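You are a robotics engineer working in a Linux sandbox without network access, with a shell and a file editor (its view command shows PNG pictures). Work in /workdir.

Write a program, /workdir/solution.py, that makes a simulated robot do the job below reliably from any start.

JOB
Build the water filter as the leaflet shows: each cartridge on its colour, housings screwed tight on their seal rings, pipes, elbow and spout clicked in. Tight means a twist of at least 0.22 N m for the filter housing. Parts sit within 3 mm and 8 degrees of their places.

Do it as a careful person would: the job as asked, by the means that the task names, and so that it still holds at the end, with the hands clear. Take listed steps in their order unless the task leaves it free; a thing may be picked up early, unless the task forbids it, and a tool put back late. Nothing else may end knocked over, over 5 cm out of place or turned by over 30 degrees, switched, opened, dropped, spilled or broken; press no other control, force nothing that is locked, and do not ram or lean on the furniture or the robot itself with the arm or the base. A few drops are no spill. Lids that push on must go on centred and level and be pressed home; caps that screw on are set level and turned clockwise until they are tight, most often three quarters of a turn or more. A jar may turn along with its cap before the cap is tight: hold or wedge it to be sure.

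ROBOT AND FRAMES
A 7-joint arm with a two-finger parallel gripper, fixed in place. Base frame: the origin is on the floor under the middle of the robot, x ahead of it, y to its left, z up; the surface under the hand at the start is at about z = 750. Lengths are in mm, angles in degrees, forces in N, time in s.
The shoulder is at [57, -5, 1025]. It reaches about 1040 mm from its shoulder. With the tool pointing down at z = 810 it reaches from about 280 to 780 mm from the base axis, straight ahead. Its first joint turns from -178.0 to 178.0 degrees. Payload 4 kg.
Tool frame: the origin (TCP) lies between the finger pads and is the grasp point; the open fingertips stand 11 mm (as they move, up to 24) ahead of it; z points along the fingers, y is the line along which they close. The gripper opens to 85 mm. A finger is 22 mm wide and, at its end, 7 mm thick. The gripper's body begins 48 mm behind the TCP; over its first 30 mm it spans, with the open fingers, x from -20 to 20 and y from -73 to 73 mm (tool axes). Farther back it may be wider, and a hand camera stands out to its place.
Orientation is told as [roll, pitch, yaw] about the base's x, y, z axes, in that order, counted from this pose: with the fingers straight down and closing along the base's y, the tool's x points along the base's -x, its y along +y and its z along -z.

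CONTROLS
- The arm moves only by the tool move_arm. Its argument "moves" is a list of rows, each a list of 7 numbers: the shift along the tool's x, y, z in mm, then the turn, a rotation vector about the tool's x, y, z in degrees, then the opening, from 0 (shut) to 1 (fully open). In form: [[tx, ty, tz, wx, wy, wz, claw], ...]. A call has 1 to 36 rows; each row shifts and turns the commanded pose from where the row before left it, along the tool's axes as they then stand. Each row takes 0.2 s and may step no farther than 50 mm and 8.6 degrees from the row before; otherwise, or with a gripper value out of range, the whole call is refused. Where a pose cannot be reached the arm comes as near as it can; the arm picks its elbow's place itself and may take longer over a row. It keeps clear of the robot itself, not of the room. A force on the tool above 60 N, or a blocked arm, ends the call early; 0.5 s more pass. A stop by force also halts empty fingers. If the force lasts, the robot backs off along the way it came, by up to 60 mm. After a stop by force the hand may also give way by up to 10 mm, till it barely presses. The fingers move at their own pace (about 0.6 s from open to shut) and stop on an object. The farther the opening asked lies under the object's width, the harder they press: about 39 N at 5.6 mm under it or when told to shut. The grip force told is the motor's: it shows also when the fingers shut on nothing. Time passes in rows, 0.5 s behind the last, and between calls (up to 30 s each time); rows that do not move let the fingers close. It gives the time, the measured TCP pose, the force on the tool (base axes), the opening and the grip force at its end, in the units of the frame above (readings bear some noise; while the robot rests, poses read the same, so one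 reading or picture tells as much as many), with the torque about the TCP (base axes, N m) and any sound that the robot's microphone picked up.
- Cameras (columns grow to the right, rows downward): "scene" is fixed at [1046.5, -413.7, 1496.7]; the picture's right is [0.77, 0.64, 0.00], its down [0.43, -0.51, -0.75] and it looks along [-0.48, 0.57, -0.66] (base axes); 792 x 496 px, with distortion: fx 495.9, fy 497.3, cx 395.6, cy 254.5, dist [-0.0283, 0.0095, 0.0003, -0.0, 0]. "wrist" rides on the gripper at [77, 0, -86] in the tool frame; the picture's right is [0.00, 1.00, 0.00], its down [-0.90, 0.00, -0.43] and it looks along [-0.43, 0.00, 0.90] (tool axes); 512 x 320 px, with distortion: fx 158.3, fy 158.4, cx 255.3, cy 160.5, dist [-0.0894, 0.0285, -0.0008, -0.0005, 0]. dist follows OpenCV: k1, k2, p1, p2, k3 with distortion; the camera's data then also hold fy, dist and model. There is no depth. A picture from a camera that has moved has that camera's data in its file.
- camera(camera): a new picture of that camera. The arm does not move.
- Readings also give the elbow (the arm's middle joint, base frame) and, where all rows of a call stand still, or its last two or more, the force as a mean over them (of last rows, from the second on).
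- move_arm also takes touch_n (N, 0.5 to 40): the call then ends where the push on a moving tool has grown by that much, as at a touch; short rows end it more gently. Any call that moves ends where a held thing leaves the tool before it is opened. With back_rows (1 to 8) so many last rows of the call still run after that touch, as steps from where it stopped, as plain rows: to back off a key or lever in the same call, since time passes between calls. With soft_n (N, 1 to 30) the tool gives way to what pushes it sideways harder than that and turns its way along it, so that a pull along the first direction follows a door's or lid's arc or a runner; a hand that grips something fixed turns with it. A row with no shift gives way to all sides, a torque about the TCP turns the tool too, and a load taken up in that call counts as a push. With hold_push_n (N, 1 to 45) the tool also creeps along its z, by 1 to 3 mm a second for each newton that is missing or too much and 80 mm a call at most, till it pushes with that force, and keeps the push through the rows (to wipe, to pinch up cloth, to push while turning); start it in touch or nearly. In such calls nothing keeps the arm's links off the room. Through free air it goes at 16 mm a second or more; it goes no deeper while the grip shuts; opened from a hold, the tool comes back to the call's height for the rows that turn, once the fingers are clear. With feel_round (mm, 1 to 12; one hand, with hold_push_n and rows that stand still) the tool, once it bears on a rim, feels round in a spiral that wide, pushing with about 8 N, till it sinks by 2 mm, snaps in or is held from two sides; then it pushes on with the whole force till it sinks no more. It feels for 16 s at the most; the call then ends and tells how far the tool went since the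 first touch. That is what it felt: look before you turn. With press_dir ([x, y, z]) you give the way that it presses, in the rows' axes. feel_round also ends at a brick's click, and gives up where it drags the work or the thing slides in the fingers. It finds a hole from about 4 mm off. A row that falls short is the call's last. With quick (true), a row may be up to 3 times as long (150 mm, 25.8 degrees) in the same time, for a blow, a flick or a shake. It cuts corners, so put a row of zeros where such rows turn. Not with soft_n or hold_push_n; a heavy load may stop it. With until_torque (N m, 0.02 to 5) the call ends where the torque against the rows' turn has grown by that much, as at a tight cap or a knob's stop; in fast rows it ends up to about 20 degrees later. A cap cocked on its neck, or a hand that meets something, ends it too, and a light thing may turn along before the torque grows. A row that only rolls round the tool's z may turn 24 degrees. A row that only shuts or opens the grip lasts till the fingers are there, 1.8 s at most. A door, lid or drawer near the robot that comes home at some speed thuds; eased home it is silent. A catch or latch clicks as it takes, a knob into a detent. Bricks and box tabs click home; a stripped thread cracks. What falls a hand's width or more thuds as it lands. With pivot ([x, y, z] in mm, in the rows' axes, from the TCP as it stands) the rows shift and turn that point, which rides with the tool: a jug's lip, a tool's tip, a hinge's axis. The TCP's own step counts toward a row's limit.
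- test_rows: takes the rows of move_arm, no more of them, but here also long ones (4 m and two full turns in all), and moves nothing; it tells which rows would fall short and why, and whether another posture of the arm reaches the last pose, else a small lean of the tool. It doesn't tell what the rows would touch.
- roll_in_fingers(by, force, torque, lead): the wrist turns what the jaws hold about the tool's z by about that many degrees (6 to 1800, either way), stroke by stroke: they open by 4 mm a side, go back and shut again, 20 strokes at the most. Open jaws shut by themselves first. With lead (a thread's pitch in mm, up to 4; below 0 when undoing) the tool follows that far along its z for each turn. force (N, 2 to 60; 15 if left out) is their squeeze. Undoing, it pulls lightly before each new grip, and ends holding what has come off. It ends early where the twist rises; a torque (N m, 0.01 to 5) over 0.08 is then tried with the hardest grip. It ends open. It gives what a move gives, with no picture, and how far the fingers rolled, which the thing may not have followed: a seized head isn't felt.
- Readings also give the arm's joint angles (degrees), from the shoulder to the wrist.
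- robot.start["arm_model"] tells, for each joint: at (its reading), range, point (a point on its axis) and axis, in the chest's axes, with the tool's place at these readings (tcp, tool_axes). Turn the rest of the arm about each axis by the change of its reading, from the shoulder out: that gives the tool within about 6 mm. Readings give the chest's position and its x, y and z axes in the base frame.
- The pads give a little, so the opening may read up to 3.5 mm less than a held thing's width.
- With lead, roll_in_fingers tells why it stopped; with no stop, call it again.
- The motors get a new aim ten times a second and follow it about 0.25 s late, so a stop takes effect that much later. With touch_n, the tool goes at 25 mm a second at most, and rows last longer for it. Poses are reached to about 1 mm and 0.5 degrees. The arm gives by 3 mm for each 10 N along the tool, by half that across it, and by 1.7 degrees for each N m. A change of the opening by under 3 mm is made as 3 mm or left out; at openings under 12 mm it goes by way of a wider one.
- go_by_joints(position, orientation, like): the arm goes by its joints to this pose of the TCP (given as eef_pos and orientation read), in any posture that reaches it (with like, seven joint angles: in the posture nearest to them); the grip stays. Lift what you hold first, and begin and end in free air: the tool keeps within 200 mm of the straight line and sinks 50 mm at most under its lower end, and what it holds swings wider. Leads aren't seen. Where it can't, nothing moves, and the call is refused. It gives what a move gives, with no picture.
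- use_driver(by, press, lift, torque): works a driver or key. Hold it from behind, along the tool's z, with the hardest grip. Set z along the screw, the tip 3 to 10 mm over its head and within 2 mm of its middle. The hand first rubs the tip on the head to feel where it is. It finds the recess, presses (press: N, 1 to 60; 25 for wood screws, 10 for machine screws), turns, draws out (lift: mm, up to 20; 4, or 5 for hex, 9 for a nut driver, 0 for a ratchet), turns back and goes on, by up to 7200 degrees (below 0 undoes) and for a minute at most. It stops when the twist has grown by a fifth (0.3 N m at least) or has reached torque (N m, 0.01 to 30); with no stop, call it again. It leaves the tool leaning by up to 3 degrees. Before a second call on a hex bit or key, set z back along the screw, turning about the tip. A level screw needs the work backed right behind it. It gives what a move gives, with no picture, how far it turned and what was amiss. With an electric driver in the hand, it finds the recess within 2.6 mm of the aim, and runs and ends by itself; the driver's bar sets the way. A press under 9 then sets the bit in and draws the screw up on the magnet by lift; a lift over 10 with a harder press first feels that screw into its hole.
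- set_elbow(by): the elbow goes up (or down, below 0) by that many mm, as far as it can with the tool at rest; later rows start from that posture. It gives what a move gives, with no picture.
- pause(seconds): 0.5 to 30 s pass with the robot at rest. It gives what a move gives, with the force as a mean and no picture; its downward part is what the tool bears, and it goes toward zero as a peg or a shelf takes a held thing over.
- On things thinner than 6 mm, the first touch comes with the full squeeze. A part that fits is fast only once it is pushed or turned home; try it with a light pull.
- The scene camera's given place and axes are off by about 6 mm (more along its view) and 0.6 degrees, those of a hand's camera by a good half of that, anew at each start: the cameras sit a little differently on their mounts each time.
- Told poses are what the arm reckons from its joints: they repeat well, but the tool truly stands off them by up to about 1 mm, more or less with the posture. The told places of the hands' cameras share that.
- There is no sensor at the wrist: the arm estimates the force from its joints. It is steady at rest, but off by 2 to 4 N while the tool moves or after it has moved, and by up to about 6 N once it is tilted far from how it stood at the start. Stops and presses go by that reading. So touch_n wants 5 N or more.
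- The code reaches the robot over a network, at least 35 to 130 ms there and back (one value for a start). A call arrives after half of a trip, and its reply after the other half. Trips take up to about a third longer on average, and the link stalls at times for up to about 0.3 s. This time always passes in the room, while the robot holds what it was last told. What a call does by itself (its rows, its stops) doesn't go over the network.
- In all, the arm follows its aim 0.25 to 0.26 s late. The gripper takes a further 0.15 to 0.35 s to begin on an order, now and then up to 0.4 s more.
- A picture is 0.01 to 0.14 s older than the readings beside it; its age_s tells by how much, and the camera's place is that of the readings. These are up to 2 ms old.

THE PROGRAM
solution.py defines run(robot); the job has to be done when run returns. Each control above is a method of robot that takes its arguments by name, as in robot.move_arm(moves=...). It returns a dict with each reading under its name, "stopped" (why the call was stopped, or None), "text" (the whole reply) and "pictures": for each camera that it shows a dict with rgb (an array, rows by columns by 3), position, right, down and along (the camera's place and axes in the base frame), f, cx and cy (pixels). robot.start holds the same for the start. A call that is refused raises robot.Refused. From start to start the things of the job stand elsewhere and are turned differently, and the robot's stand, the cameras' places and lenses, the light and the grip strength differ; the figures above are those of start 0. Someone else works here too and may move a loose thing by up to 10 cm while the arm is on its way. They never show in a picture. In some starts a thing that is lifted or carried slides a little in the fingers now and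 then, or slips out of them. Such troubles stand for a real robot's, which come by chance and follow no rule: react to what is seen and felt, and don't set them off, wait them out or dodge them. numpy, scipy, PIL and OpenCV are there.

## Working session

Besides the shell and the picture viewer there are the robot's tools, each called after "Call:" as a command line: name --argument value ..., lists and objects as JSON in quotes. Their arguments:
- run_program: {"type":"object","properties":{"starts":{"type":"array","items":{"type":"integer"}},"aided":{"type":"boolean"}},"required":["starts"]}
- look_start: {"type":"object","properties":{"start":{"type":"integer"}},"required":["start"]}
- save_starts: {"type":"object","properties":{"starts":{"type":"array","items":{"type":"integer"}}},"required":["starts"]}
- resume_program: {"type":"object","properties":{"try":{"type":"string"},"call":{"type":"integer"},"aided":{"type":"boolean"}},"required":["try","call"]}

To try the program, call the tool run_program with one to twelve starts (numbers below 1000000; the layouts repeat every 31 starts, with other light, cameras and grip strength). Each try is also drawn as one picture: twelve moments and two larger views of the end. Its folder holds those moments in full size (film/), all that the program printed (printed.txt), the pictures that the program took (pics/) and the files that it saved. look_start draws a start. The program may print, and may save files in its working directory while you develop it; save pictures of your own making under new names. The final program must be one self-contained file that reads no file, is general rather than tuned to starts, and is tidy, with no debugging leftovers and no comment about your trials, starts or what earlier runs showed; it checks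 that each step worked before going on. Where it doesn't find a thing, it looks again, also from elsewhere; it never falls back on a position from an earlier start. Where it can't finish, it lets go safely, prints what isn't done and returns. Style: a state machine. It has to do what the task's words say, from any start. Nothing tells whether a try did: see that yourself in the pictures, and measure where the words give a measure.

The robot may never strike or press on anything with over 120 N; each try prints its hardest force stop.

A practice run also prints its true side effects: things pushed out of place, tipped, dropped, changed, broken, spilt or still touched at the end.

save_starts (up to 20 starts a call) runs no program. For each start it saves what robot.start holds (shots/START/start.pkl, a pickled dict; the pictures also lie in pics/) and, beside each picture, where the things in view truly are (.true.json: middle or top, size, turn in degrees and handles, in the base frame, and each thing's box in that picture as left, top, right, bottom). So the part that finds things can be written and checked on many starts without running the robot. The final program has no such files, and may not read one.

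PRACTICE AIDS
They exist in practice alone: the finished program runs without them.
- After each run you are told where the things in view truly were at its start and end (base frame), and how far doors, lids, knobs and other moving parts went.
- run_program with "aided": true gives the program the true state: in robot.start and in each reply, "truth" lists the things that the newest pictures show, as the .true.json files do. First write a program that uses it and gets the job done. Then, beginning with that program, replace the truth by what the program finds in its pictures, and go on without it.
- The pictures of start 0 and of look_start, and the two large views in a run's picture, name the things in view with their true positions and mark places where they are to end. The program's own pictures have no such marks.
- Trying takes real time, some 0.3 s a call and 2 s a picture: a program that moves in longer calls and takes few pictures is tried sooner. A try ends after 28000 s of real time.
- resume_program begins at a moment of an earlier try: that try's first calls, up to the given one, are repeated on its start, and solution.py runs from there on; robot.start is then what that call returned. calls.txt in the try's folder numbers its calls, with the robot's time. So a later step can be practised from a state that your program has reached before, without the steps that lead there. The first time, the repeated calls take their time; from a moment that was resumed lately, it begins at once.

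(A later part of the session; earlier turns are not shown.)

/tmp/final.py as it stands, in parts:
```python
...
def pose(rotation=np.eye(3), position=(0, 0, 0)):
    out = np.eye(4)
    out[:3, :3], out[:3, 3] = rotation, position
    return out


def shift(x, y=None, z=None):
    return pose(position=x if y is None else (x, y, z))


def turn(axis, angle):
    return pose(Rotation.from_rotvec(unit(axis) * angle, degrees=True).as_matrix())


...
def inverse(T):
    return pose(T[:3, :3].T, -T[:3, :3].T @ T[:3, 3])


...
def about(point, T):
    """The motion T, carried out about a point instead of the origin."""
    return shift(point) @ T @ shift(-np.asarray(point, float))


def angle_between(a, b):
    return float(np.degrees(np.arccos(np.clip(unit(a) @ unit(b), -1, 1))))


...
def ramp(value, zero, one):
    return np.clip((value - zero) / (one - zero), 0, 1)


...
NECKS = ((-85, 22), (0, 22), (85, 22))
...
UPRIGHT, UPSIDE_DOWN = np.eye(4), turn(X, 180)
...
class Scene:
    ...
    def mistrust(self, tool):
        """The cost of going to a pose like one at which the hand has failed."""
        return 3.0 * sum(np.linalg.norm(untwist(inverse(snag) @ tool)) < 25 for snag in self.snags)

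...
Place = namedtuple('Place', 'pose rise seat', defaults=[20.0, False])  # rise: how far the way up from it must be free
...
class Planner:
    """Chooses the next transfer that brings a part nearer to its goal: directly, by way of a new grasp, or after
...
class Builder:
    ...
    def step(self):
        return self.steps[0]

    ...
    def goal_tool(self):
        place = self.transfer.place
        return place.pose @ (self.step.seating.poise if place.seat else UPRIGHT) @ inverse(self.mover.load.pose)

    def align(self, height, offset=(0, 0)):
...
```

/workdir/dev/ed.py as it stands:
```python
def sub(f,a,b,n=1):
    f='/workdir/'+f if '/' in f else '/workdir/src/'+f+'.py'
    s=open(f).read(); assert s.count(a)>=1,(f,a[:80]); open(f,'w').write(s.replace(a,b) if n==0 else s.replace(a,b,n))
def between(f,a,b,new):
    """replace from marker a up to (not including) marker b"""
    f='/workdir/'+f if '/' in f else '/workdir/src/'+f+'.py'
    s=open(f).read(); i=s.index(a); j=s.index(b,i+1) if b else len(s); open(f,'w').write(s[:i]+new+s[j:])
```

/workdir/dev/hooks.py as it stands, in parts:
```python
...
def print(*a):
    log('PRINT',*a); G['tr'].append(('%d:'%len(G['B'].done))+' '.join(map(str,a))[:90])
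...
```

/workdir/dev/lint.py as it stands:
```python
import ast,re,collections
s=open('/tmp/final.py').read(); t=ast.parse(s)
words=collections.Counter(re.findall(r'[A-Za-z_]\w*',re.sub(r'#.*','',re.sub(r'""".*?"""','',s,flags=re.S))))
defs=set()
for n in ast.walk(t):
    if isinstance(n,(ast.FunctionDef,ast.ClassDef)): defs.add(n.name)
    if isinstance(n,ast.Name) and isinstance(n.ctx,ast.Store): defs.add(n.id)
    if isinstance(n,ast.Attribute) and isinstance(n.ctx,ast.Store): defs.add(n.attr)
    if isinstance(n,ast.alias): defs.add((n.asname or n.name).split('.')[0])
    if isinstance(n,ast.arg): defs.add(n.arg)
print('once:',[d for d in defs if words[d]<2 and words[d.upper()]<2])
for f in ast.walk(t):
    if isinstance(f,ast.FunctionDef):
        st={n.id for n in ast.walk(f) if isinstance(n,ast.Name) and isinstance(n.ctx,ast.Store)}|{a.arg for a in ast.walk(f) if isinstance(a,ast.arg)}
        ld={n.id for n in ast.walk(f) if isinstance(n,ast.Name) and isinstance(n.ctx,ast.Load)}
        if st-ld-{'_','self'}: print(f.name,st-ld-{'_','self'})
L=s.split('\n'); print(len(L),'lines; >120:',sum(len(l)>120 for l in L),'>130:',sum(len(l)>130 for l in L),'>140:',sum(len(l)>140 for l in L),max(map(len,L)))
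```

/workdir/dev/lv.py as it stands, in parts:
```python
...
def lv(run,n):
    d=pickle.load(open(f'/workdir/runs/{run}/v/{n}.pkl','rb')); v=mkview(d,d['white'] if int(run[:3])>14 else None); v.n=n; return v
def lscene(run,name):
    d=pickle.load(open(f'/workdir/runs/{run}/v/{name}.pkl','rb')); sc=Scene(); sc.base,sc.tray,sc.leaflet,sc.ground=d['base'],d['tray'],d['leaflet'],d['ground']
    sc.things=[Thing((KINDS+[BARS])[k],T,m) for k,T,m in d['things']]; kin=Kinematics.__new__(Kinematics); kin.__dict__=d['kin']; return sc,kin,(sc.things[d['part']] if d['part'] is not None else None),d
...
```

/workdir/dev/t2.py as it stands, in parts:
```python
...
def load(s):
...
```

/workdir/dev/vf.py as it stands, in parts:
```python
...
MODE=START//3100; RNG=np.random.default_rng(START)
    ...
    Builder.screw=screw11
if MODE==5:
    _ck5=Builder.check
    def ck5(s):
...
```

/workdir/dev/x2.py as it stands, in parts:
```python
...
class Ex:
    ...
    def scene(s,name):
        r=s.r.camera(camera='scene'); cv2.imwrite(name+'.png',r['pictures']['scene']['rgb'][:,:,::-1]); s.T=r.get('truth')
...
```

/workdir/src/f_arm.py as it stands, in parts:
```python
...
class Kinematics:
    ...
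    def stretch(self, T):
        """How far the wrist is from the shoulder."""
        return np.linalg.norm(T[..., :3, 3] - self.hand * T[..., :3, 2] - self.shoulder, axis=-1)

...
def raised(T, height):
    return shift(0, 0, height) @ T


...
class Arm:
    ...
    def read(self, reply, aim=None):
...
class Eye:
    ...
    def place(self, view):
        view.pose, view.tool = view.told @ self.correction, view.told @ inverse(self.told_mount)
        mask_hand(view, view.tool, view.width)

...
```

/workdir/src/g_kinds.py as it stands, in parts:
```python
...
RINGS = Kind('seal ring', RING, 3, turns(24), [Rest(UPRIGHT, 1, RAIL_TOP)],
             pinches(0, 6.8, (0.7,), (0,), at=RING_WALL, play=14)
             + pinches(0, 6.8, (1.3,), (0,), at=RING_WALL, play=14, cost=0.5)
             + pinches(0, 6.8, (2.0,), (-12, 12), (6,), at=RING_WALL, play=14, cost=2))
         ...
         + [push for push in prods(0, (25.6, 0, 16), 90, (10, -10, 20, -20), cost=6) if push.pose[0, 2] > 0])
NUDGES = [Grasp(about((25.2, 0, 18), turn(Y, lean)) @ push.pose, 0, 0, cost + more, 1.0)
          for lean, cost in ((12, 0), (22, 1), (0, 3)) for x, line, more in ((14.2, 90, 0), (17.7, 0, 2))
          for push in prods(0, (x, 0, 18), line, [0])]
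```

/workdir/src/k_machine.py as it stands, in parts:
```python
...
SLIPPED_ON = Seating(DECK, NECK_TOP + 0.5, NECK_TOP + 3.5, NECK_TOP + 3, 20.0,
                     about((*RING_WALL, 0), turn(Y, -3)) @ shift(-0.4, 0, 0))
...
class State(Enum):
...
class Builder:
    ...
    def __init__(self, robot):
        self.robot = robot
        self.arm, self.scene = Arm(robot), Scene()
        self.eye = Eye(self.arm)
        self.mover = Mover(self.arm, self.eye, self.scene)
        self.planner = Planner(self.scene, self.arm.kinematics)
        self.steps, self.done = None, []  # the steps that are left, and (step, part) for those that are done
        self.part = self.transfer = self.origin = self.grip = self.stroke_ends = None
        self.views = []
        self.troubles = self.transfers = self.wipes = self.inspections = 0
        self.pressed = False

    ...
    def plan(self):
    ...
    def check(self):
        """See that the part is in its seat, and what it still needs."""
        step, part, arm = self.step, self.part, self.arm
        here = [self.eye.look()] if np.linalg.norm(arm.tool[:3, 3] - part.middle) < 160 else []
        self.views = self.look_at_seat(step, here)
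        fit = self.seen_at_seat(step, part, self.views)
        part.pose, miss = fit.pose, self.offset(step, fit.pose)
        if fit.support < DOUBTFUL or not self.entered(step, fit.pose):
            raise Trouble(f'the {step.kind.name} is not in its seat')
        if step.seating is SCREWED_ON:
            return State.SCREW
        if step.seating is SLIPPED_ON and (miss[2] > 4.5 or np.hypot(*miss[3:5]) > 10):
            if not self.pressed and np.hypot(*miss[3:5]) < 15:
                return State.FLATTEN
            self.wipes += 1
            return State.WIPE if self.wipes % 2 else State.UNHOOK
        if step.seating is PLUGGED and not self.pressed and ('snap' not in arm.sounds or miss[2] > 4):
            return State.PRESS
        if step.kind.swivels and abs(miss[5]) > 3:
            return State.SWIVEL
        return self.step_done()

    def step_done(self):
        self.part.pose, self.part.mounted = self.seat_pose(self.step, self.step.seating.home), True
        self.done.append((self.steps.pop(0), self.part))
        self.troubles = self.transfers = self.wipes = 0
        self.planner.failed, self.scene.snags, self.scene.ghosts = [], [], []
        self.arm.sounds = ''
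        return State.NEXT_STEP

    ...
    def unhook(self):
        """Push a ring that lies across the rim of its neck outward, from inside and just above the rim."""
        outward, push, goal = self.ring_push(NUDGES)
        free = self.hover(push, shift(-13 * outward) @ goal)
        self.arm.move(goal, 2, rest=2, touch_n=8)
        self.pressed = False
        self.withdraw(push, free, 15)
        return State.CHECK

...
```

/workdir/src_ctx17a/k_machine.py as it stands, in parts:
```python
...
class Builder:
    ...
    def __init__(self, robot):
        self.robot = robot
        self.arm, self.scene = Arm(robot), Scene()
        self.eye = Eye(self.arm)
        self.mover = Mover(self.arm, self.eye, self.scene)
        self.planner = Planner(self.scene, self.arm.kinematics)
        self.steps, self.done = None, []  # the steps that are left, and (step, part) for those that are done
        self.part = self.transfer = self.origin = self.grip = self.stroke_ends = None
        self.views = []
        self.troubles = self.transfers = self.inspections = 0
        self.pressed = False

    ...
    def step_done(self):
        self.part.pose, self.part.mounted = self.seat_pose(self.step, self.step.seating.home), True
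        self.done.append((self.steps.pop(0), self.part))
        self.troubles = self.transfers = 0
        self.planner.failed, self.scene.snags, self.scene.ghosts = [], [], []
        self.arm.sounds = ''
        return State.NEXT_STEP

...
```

```bash
cd /workdir; grep -l "out of reach" runs/03[1578]*/log.txt | wc -l; for f in $(grep -l "out of reach" runs/03[1578]*/log.txt); do echo "$f $(grep -c 'out of reach, app' $f) $(grep 'PRINT.*out of reach' $f | cut -d' ' -f3- | tr '\n' ';')"; done; grep -n -E "plan |PLAN" runs/039_start15708/log.txt | tail -8 | cut -c1-200; sed -n 1,98p src/i_plan.py
```

```text
5
runs/031_start244/log.txt 2 SET_DOWN: a move ended early: out of reach;
runs/035_start249/log.txt 1 
runs/035_start254/log.txt 0 SURVEY: a move ended early: out of reach;SURVEY: a move ended early: out of reach;SURVEY: a move ended early: out of reach;SURVEY: a move ended early: out of reach;SURVEY: a move ended early: out of reach;
runs/035_start270/log.txt 2 SEAT: a move ended early: out of reach;
runs/038_start303/log.txt 0 SCREW: a move ended early: out of reach;
180:136|208 PLAN 1 seal ring real 350
181:136|208  plan seal ring seat yaw -149 cost 2.2 w6 gc0.0 lean 0>0 r 572>740
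244:181|267 PLAN 2 seal ring real 421
245:181|267  plan seal ring seat yaw -105 cost 2.7 w6 gc0.0 lean 0>0 r 607>758
322:241|353 PLAN 2 seal ring real 508
323:241|353  plan seal ring seat yaw -105 cost 3.1 w6 gc0.0 lean 0>0 r 609>758
554:425|580 PLAN 2 seal ring real 701
555:425|580  plan seal ring seat yaw -119 cost 2.6 w6 gc0.0 lean 23>0 r 779>758
# ---------------------------------------------------------------------------------------------- planning

SAFE_Z = TRAY_Z + 145  # the hand and its load travel above this height, and so above every loose part
STAND_OFF = 45.0       # the hand comes at a grasp along its fingers from this far
REGRASP = 3.0          # the cost of putting a part down and taking one anew
WOBBLE = 9.0           # the cost of plugging the spout in by its thin pipe, which turns in the fingers
DETOUR = 16.0          # the cost taken for the rest of a way that is not worked out yet
LEGS = 16.0            # the room left for the legs of a pipe that is held by its bar

Load = namedtuple('Load', 'shape pose width')  # pose: the part in the tool frame
Place = namedtuple('Place', 'pose rise seat', defaults=[20.0, False])  # rise: how far the way up from it must be free
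Hold = namedtuple('Hold', 'cost twin')
Route = namedtuple('Route', 'cost place')
Stroke = namedtuple('Stroke', 'cost grasp tools')
Transfer = namedtuple('Transfer', 'cost thing grasp twin place')
NO_HOLD, NO_ROUTE, NO_TRANSFER = Hold(np.inf, None), Route(np.inf, None), Transfer(np.inf, None, None, None, None)


class Room:
    """The free space round the hand and its load."""

    def __init__(self, scene, kinematics, *without):
        self.scene, self.kinematics = scene, kinematics
        self.points = scene.obstacles(*without)

    def hand_gap(self, tool, width):
        """How much room the hand has to spare; negative if it is too near to something."""
        boxes = hand_boxes(width)
        corners = apply(tool, box_corners(boxes))
        gaps = (corners[..., 2] - self.scene.floor(corners)).min(1)
        if (gaps > BOX_MARGINS).all():
            near = apply(inverse(tool), self.points[self.points[:, 2] > corners[..., 2].min() - HORIZON])
            near = near[((near > boxes[:, 0].min(0) - HORIZON) & (near < boxes[:, 1].max(0) + HORIZON)).all(1)]
            gaps = np.minimum(gaps, box_distance(boxes, near))
        return min((gaps - BOX_MARGINS).min(), HORIZON)

    def above(self, tool, width, load=None, extra=0.0):
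        """The pose raised to the travelling height, and drawn in if it is then out of reach."""
        points = box_corners(hand_boxes(width)).reshape(-1, 3)
        if load:
            points = np.vstack([points, apply(load.pose, load.shape.skin[::5])])
        return self.kinematics.within_reach(raised(tool, max(0.0, SAFE_Z - apply(tool, points)[:, 2].min()) + extra))

    def overhead(self, tool, width, load=None):
        """The same, but raised further where something tall is near."""
        for extra in range(0, 240, 15):
            high = self.above(tool, width, load, extra)
            if self.hand_gap(high, width) > 10 and not (load and load.shape.gap(high @ load.pose, self.points) < 8):
                return high
        raise Trouble('there is no free way')

    def access(self, shape, tool, grasp, rise):
        """The cost of taking or leaving a part with the tool there: open along the fingers, and up with the part."""
        gap = self.hand_gap(tool, grasp.opening)
        if gap < -grasp.leeway:
            return np.inf
        back, lifted = backed(tool, STAND_OFF), raised(tool, rise)
        high_back, high = self.above(back, grasp.opening), self.above(lifted, grasp.width)
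        if self.kinematics.solve(high_back, back, tool, lifted, high) is None:
            return np.inf
        way_in = [tool] + straight(tool, back, 23) + straight(back, raised(high_back, 40), 30)
        own = np.vstack([apply(inverse(T) @ tool @ inverse(grasp.pose), shape.skin[::3]) for T in way_in])
        if (box_distance(hand_boxes(grasp.opening), own[own[:, 2] < fingertip(grasp.opening)]) < OWN_MARGINS).any():
            return np.inf
        way_up = straight(tool, lifted, 35) + straight(lifted, high)
        for T in straight(tool, back, 23) + straight(back, high_back) + way_up:
            gap = min(gap, self.hand_gap(T, grasp.opening))
            if gap < -grasp.leeway:
                return np.inf
        return 1.5 * float(ramp(gap, 4, 0)) + 4 * max(-gap, 0.0)

    def hold(self, kind, place, grasp, twins=None):
        """The cheapest twin way to hold a part at a place by a grasp; one that swivels fits its seat any way round."""
        options, twins = [], [(twin, 0.0) for twin in twins or kind.twins]
        if place.seat and kind.swivels:
            twins += [(turn(Z, yaw), REGRASP + abs(yaw) / 120) for yaw in range(-165, 181, 15) if yaw]
        for twin, extra in twins:
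            tool = place.pose @ twin @ grasp.pose
            stretch = self.kinematics.stretch(np.array([tool, raised(tool, place.rise)])).max()
            lean = angle_between(tool[:3, 2], -Z)
            joints = self.kinematics.solve(tool) if lean < 70 and stretch < self.kinematics.span else None
            if joints is not None:
                strain = ramp(stretch, self.kinematics.span - 25, self.kinematics.span) + abs(joints[0, 2]) / 60
                strain += self.scene.mistrust(tool)
                options.append(Hold(extra + (lean / 45) ** 2 + 0.7 * (joints[0, 6] / 160) ** 2 + strain, twin))
        best = NO_HOLD
        for cost, twin in sorted(options, key=lambda option: option.cost):
            if cost < best.cost:
                cost += self.access(kind.shape, place.pose @ twin @ grasp.pose, grasp, place.rise)
                best = Hold(cost, twin) if cost < best.cost else best
        return best

    def nudges(self, point, radius):
        """Tool poses with the closed fingertips at a point on a rod's axis, from the lowest and steepest onward."""
        tools = [pointing(point + rise * Z, bearing(point) + side, lean) @ shift(11 * np.sign(lean), 0, -fingertip(0))
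                 for rise, lean, side in product((-5, 0, 0.4 * radius), (0, 20, 35, 50), (0, 35, -35, 70, -70))]
        return [tool for tool in tools if self.kinematics.solve(tool) is not None and self.hand_gap(tool, 0) > 0]
```

```bash
cd /workdir; cat > /tmp/e.py <<'EOF'
exec(open('/workdir/dev/ed.py').read())
sub('g_kinds',"about((25.2, 0, 18), turn(Y, lean))","about((23, 0, 18), turn(Y, lean))")
sub('g_kinds',"((14.2, 90, 0), (17.7, 0, 2))","((12, 90, 0), (15, 0, 2))")
sub('k_machine',"self.troubles = self.transfers = self.wipes = self.inspections = 0\n        self.pressed = False","self.troubles = self.transfers = self.inspections = 0\n        self.pressed = self.unhooked = False")
sub('k_machine',"self.troubles = self.transfers = self.wipes = 0","self.troubles = self.transfers = 0")
sub('k_machine',"""            self.wipes += 1
            return State.WIPE if self.wipes % 2 else State.UNHOOK
""","""            self.unhooked = np.hypot(*miss[:2]) > 2.3 and not self.unhooked
            return State.UNHOOK if self.unhooked else State.WIPE
""")
sub('k_machine','"""Push a ring that lies across the rim of its neck outward, from inside and just above the rim."""','"""Centre a ring that lies too far across the rim of its neck: push it outward, just above the rim."""')
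sub('k_machine',"shift(-13 * outward) @ goal","shift(-11 * outward) @ goal")
sub('i_plan',"""                strain += self.scene.mistrust(tool)
""","""                strain += self.scene.mistrust(tool)
                if place.seat and kind is RINGS:  # dipping the ring takes some more reach
                    strain += 3 * ramp(stretch, self.kinematics.span - 22, self.kinematics.span - 10)
""")
EOF
python3 /tmp/e.py; grep -n -A8 "^RINGS" src/g_kinds.py; grep -n -B1 -A8 "^RING_WALL" src/g_kinds.py; ls runs/039_start15708/v/plan* runs/038_start301/v/plan* | head -12 | tr '\n' ' '; cat > /tmp/t.py <<'EOF'
exec(open('/workdir/dev/lv.py').read().split("if __name__")[0])
import glob,os
for run in ('039_start15708','039_start15677','039_start15679'):
  names=sorted((os.path.basename(p)[:-4] for p in glob.glob(f'/workdir/runs/{run}/v/plan*.pkl')),key=lambda s:int(s[4:]))
  for k,n in enumerate(names[:3]):
    sc,kin,part,d=lscene(run,n); pl=Planner(sc,kin)
    goal=Place(sc.base@shift(*NECKS[k],SLIPPED_ON.release),20.,True)
    t=pl.plan(part,goal)
    T=t.place.pose@SLIPPED_ON.poise@t.grasp.pose; T0=t.place.pose@t.grasp.pose
    print(run,n,'cost %.1f'%t.cost,'seat',t.place.seat,'lean %.0f'%angle_between(T0[:3,2],-Z),'slack %.0f %.0f'%(kin.span-kin.stretch(raised(T0,20)),kin.span-kin.stretch(raised(T,20))), 'r %.0f'%np.hypot(*T[:2,3]), kin.low[3],kin.high[3])
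EOF
python3 /tmp/t.py
```

```text
135:RINGS = Kind('seal ring', RING, 3, turns(24), [Rest(UPRIGHT, 1, RAIL_TOP)],
136-             pinches(0, 6.8, (0.7,), (0,), at=RING_WALL, play=14)
137-             + pinches(0, 6.8, (1.3,), (0,), at=RING_WALL, play=14, cost=0.5)
138-             + pinches(0, 6.8, (2.0,), (-12, 12), (6,), at=RING_WALL, play=14, cost=2))
139-CARTRIDGES = [Kind(name, shape, 1, turns(24) + [shift(0, 0, 100) @ turn(X, 180) @ twin for twin in turns(24)],
140-                   [Rest(UPRIGHT, 1), Rest(turn(X, 90), 180)],
141-                   pinches(0, 38.6, (75,), LEANS, play=14) + pinches(0, 38.6, (45,), (75, 90), play=14)
142-                   + pinches(0, 38.6, (75,), (45, 60, 90), (4,)) + pinches(0, 38.6, (45,), (90,), (4,)))
143-              for name, shape in (('sediment cartridge', SEDIMENT), ('carbon cartridge', CARBON),
106-DEPTHS = (4.5, 6.5, 11)
107:RING_WALL = (26.65, 0)
108-SKEWS = (0, 7, -7, 14, -14, 25, -25)
109-PLAIN, SKEWED, CRAMPED = Effort((0,), 14, 0.0), Effort(SKEWS, 14, 0.0), Effort(SKEWS, 5, 1.2)
110-
111-PIPES = Kind('pipe', PIPE, 2, turns(2), [Rest(UPRIGHT, 180), Rest(turn(X, 90), 360), Rest(UPSIDE_DOWN, 180)],
112-             pinches(0, 56, (19,), LEANS, DEPTHS) + pinches(90, 15.8, (19,), (-30, -15, 0, 15, 30), at=(20, 0), cost=5),
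113-             prods(33, (0, 0, 37), play=6),
114-             [Handle((0, 0, 23), X, 56, True)] + [Handle((x, 0, 10), Z, 15.8) for x in (-20, 20)]
115-             + [Handle((x, 0, 18.5), Z, 37, True) for x in (-20, 20)])
runs/038_start301/v/plan100.pkl runs/038_start301/v/plan102.pkl runs/038_start301/v/plan18.pkl runs/038_start301/v/plan26.pkl runs/038_start301/v/plan34.pkl runs/038_start301/v/plan44.pkl runs/038_start301/v/plan74.pkl runs/038_start301/v/plan76.pkl runs/038_start301/v/plan78.pkl runs/038_start301/v/plan80.pkl runs/038_start301/v/plan82.pkl runs/038_start301/v/plan84.pkl 039_start15708 plan18 cost 1.8 seat True lean 0 slack 26 20 r 734 2.0 145.0
039_start15708 plan30 cost 2.2 seat True lean 0 slack 23 11 r 742 2.0 145.0
039_start15708 plan38 cost 5.7 seat True lean 0 slack 10 -8 r 760 2.0 145.0
039_start15677 plan18 cost 1.9 seat True lean 0 slack 28 21 r 734 2.0 145.0
039_start15677 plan30 cost 1.8 seat True lean 0 slack 25 12 r 741 2.0 145.0
039_start15677 plan42 cost 5.0 seat True lean 0 slack 13 -5 r 758 2.0 145.0
039_start15679 plan18 cost 1.9 seat True lean 0 slack 57 57 r 708 2.0 145.0
039_start15679 plan30 cost 2.0 seat True lean 0 slack 36 35 r 731 2.0 145.0
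039_start15679 plan38 cost 2.0 seat True lean 0 slack 25 10 r 747 2.0 145.0
```

```bash
cd /workdir; cat > /tmp/e.py <<'EOF'
exec(open('/workdir/dev/ed.py').read())
sub('i_plan',"""                if place.seat and kind is RINGS:  # dipping the ring takes some more reach
                    strain += 3 * ramp(stretch, self.kinematics.span - 22, self.kinematics.span - 10)
""","")
sub('k_machine',"""        place = self.transfer.place
        return place.pose @ (self.step.seating.poise if place.seat else UPRIGHT) @ inverse(self.mover.load.pose)
""",'''        """The tool's pose with the held part at its place; poised for its seat, if the arm is long enough for that."""
        place, kinematics = self.transfer.place, self.arm.kinematics
        level, poised = (place.pose @ T @ inverse(self.mover.load.pose) for T in (UPRIGHT, self.step.seating.poise))
        reached = kinematics.stretch(raised(poised, place.rise)) < max(kinematics.span, kinematics.stretch(level))
        return poised if place.seat and reached else level
''')
EOF
python3 /tmp/e.py; python3 - <<'EOF'
import re
s=open('/workdir/dev/vf.py').read()
s=s[:s.index("if MODE==5:\n    _ck5")]
open('/workdir/dev/vf.py','w').write(s)
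EOF
cat src/[a-z]_*.py > /tmp/final.py; python3 dev/lint.py; python3 -m py_compile /tmp/final.py && echo ok; diff -r src_ctx16c src; grep -n "goal_tool" src/*.py; cat dev/mk.sh; cat dev/hooks.py | head -60
```

```text
once: ['__post_init__']
2560 lines; >120: 0 >130: 0 >140: 0 120
ok
diff -r src_ctx16c/f_arm.py src/f_arm.py
133c133,134
<         self.sounds += str(reply.get('heard', ''))
---
>         heard = str(reply.get('heard', ''))
>         self.sounds = '' if 'pop' in heard else self.sounds + heard  # a pop undoes an earlier snap
diff -r src_ctx16c/g_kinds.py src/g_kinds.py
156c156
< # Ways to press on a ring that stands high on its +x side: round the neck, and outside the neck's rim.
---
> # Ways to press on a ring that stands high on its +x side: round the neck, outside the neck's rim, and from inside.
162c162,165
<          + prods(0, (25.6, 0, 16), 90, (10, -10), cost=6) + prods(0, (26.3, 0, 16), 90, (20, -20), cost=6))
---
>          + [push for push in prods(0, (25.6, 0, 16), 90, (10, -10, 20, -20), cost=6) if push.pose[0, 2] > 0])
> NUDGES = [Grasp(about((23, 0, 18), turn(Y, lean)) @ push.pose, 0, 0, cost + more, 1.0)
>           for lean, cost in ((12, 0), (22, 1), (0, 3)) for x, line, more in ((12, 90, 0), (15, 0, 2))
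>           for push in prods(0, (x, 0, 18), line, [0])]
diff -r src_ctx16c/k_machine.py src/k_machine.py
48a49
>     UNHOOK = auto()
70c71
<         self.pressed = False
---
>         self.pressed = self.unhooked = False
101c102
<             return np.hypot(*miss[:2]) < 4 and lean < 30 and miss[2] + DECK < NECK_TOP + 4
---
>             return np.hypot(*miss[:2]) < 6 and lean < 30 and miss[2] + DECK < NECK_TOP + 4
340,341c341,345
<         place = self.transfer.place
<         return place.pose @ (self.step.seating.poise if place.seat else UPRIGHT) @ inverse(self.mover.load.pose)
---
>         """The tool's pose with the held part at its place; poised for its seat, if the arm is long enough for that."""
>         place, kinematics = self.transfer.place, self.arm.kinematics
>         level, poised = (place.pose @ T @ inverse(self.mover.load.pose) for T in (UPRIGHT, self.step.seating.poise))
>         reached = kinematics.stretch(raised(poised, place.rise)) < max(kinematics.span, kinematics.stretch(level))
>         return poised if place.seat and reached else level
428c432
<             return False
---
>             return 'snap' in arm.sounds
471,472c475,479
<             return State.WIPE if self.pressed or np.hypot(*miss[3:5]) > 15 else State.FLATTEN
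<         if step.seating is PLUGGED and 'snap' not in arm.sounds and not self.pressed:
---
>             if not self.pressed and np.hypot(*miss[3:5]) < 15:
>                 return State.FLATTEN
>             self.unhooked = np.hypot(*miss[:2]) > 2.3 and not self.unhooked
>             return State.UNHOOK if self.unhooked else State.WIPE
>         if step.seating is PLUGGED and not self.pressed and ('snap' not in arm.sounds or miss[2] > 4):
541a549,557
>         self.pressed = False
>         self.withdraw(push, free, 15)
>         return State.CHECK
> 
>     def unhook(self):
>         """Centre a ring that lies too far across the rim of its neck: push it outward, just above the rim."""
>         outward, push, goal = self.ring_push(NUDGES)
>         free = self.hover(push, shift(-11 * outward) @ goal)
>         self.arm.move(goal, 2, rest=2, touch_n=8)
src/k_machine.py:340:    def goal_tool(self):
src/k_machine.py:359:        target = shift(apply(turn(Z, sight), (*offset, height))) @ self.goal_tool()
src/k_machine.py:366:        drop = arm.tool[2, 3] - self.goal_tool()[2, 3] - (seating.rim - seating.release)
src/k_machine.py:373:        if self.mover.room().hand_gap(self.goal_tool(), self.arm.width) < -2.5:
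src/k_machine.py:381:        self.mover.travel(raised(self.goal_tool(), place.rise))
src/k_machine.py:388:        goal = self.goal_tool()
src/k_machine.py:407:            mover.require(arm.move(raised(self.goal_tool(), rim + 15), 10, touch_n=9))
src/k_machine.py:412:            seated = self.lower_in(self.goal_tool(), free)
src/k_machine.py:414:            if seated or not mover.holds() or not mover.lift(self.goal_tool()[2, 3] + rim + 9 - arm.aim[2, 3]):
src/k_machine.py:669:        return self.mover.lift(max(25.0, self.goal_tool()[2, 3] + self.transfer.place.rise - self.arm.aim[2, 3]))
src/k_machine.py:679:            mover.travel(raised(self.goal_tool(), self.transfer.place.rise))
#!/bin/bash
cd /workdir; cat src/[a-z]_*.py dev/hooks.py "$@" > solution.py; python3 -m py_compile solution.py


# ======== development hooks (not part of the final program)
import pickle,time,builtins,os,traceback,functools
np.set_printoptions(precision=1,suppress=True,linewidth=220)
LOG=open('log.txt','w'); os.makedirs('v',exist_ok=True); G={'n':0,'t':0,'B':None,'tr':[],'t0':time.time()}
START=int(os.getcwd().split('start')[-1].split('_')[0])
def log(*a): builtins.print('%d|%.0f'%(G.get('calls',0),G['t']),*a,file=LOG,flush=True)
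def print(*a):
    log('PRINT',*a); G['tr'].append(('%d:'%len(G['B'].done))+' '.join(map(str,a))[:90])
def f1(v): return '['+' '.join('%.1f'%x for x in v)+']'
def dump_scene(name):
    b=G['B']; sc=b.scene
    pickle.dump(dict(base=sc.base,tray=sc.tray,leaflet=sc.leaflet,ground=sc.ground,things=[((KINDS+[BARS]).index(t.kind),t.pose,t.mounted) for t in sc.things],part=sc.things.index(b.part) if b.part in sc.things else None,done=[sc.things.index(t) for _,t in b.done],
        order=[(KINDS+[BARS]).index(s.kind) for s in b.steps or []],white=np.median(b.eye.whites,axis=0),correction=b.eye.correction,told_mount=b.eye.told_mount,kin=b.arm.kinematics.__dict__),open(f'v/{name}.pkl','wb'))
class Spy:
    def __init__(s,r): s._r=r
    def __getattr__(s,n):
        f=getattr(s._r,n)
        if n in('start','Refused'): return f
        def g(**k):
            r=f(**k); G['calls']=G.get('calls',0)+1
            if n!='camera':
                G['t']=r['t']; o={a:b for a,b in k.items() if a not in('moves','position','orientation','like','press_dir','seconds')}
                log('   .',n[:4],len(k.get('moves',[])),o or '','p',f1(r['eef_pos']),'F',f1(r.get('mean force',r['wrist_force'])),'Mz %.2f w %.1f g%.0f'%(r['wrist_torque'][2],r['grip_width'],r['gripper_force']),r['stopped'] or '',r.get('heard',''),
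                    [l for l in r['text'].split('\n') if 'fe' in l or 'short' in l] if 'feel_round' in k or 'short' in r['text'] else '')
            return r
        return g
def wrap_(cls,name,after):
    f=getattr(cls,name)
    @functools.wraps(f)
    def g(s,*a,**k):
        r=f(s,*a,**k); after(s,r,*a,**k); return r
    setattr(cls,name,g)
def saved(s,v):
    G['n']+=1; v.n=G['n']; d={k:getattr(v,k) for k in('told','pose','tool','width','rgb','focus','centre','lens','white')}; b=G['B']
    d['state']=G.get('state'); d['base']=b.scene.base; d['things']=[((KINDS+[BARS]).index(t.kind),t.pose) for t in b.scene.things]; d['part']=b.scene.things.index(b.part) if b.part in b.scene.things else None
    if b.mover.load: d['load']=((KINDS+[BARS]).index(b.mover.carried.kind),b.grip)
    pickle.dump(d,open('v/%d.pkl'%v.n,'wb')); log('  view',v.n)
wrap_(Eye,'look',saved)
wrap_(Eye,'calibrate',lambda s,r,*a:log(' cal',untwist(s.correction)))
wrap_(Scene,'measure',lambda s,r,t,*a,**k:(t is G['B'].part or r.support<.55 or k) and log(' measure',t.kind.name,'%.2f/%d'%(r.support,r.sought),'moved',f1(apply(r.pose,t.kind.shape.middle)-t.middle),'at',f1(apply(r.pose,t.kind.shape.middle)),'up',np.round(r.pose[2,:3],2).tolist()))
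wrap_(Scene,'refit_base',lambda s,r,*a,**k:log(' base %.2f/%d'%(r.support,r.sought),np.round(untwist(inverse(s.base)@r.pose),2).tolist()))
wrap_(Scene,'search',lambda s,r,k,*a,**kw:log(' search',k.name,a[3:],['%.2f'%f.proof+f1(apply(f.pose,k.shape.middle)) for f in sorted(r,key=lambda f:-f.proof)[:4]]))
wrap_(Builder,'seen_at_seat',lambda s,r,*a:log(' atseat %.2f/%d'%(r.support,r.sought),f1(s.offset(a[0],r.pose))))
_refit=Scene.refit
def refit(s,t,views,slack=(3,3,2,6,6,6),*a,**k):
    r=_refit(s,t,views,slack,*a,**k)
    if slack[0]==0.7: log(' near %.2f/%d'%(r.support,r.sought),f1(apply(r.pose,t.kind.shape.middle)-t.middle))
    return r
Scene.refit=refit
_fp=fit_pose
def fit_pose(shape,guess,views,slack,*a,**k):
    r=_fp(shape,guess,views,slack,*a,**k)
    if any(slack is h for h in HELD.values()) or slack is SLID or slack is FALLEN: G.setdefault('fits',[]).append((r.support,r.sought))
    return r
_ex=Builder.examine_load
def ex(s,*a):
    g=s.grip; n0=G['n']; G['fits']=[]; v=_ex(s,*a); P=shift(0,0,fingertip(s.arm.width)-6); F=G['fits']
    log(' inhand %.2f/%d'%F[0],'loose %.2f'%max(F[1:15])[0] if F[1:] else '','again %.2f %.2f'%(F[-2][0],F[-1][0]) if G['n']>n0+1 else '','SLID' if g is not s.grip else '',f1(untwist(inverse(P)@s.mover.load.pose@inverse(g)@P))); return v
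```

```bash
cd /workdir; cp -r src src_ctx17b; cat src/[a-z]_*.py > solution.py; python3 -m py_compile solution.py && sed -n 1,40p solution.py; grep -n -i -E "open\(|pickle|truth|debug|start [0-9]|trial|run [0-9]" solution.py
```

```text
"""Build the three-stage water filter of the leaflet.

The hand camera finds every part by its colours and its shape, and measures it again in the fingers.
A state machine takes the parts in the leaflet's order: pipes, elbow, seal rings, cartridges, housings, spout.

    FIND_KIT -> NEXT_STEP -> LOCATE -> PLAN -> PICK -> CARRY -> SEAT -> CHECK -> NEXT_STEP ... -> INSPECT -> END

PLAN may first have a part moved for a better grasp (SET_DOWN, SHOVE). CHECK finishes a part that is not home yet
(PRESS, SWIVEL, FLATTEN, WIPE, SCREW). Any trouble leads by RECOVER and SURVEY to NEXT_STEP, too much to GIVE_UP.

Lengths are in mm, angles in degrees, forces in N. A pose is a 4 x 4 matrix in the robot's base frame.
"""
from collections import namedtuple
from copy import copy
from dataclasses import dataclass
from enum import Enum, auto
from itertools import combinations, permutations, product, takewhile

import cv2
import numpy as np
from scipy.optimize import least_squares
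from scipy.spatial import KDTree
from scipy.spatial.transform import Rotation

cv2.setNumThreads(1)

# ---------------------------------------------------------------------------------------------- poses

X, Y, Z = np.eye(3)


def unit(v):
    v = np.asarray(v, float)
    return v / np.maximum(np.linalg.norm(v, axis=-1, keepdims=True), 1e-9)


def pose(rotation=np.eye(3), position=(0, 0, 0)):
    out = np.eye(4)
    out[:3, :3], out[:3, 3] = rotation, position
    return out
```

```bash
cd /workdir; sed -i 's/^(PRESS, SWIVEL, FLATTEN, WIPE, SCREW). Any trouble leads by RECOVER and SURVEY to NEXT_STEP, too much to GIVE_UP.$/(PRESS, SWIVEL, FLATTEN, WIPE, UNHOOK, SCREW). Trouble leads by RECOVER and SURVEY to NEXT_STEP, too much to GIVE_UP./' src/a_head.py; cat src/[a-z]_*.py > solution.py; cp solution.py /tmp/final.py; python3 dev/lint.py; sed -n 8,10p solution.py; cp solution.py final_040.py
```

```text
once: ['__post_init__']
2560 lines; >120: 0 >130: 0 >140: 0 120
PLAN may first have a part moved for a better grasp (SET_DOWN, SHOVE). CHECK finishes a part that is not home yet
(PRESS, SWIVEL, FLATTEN, WIPE, UNHOOK, SCREW). Trouble leads by RECOVER and SURVEY to NEXT_STEP, too much to GIVE_UP.
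```

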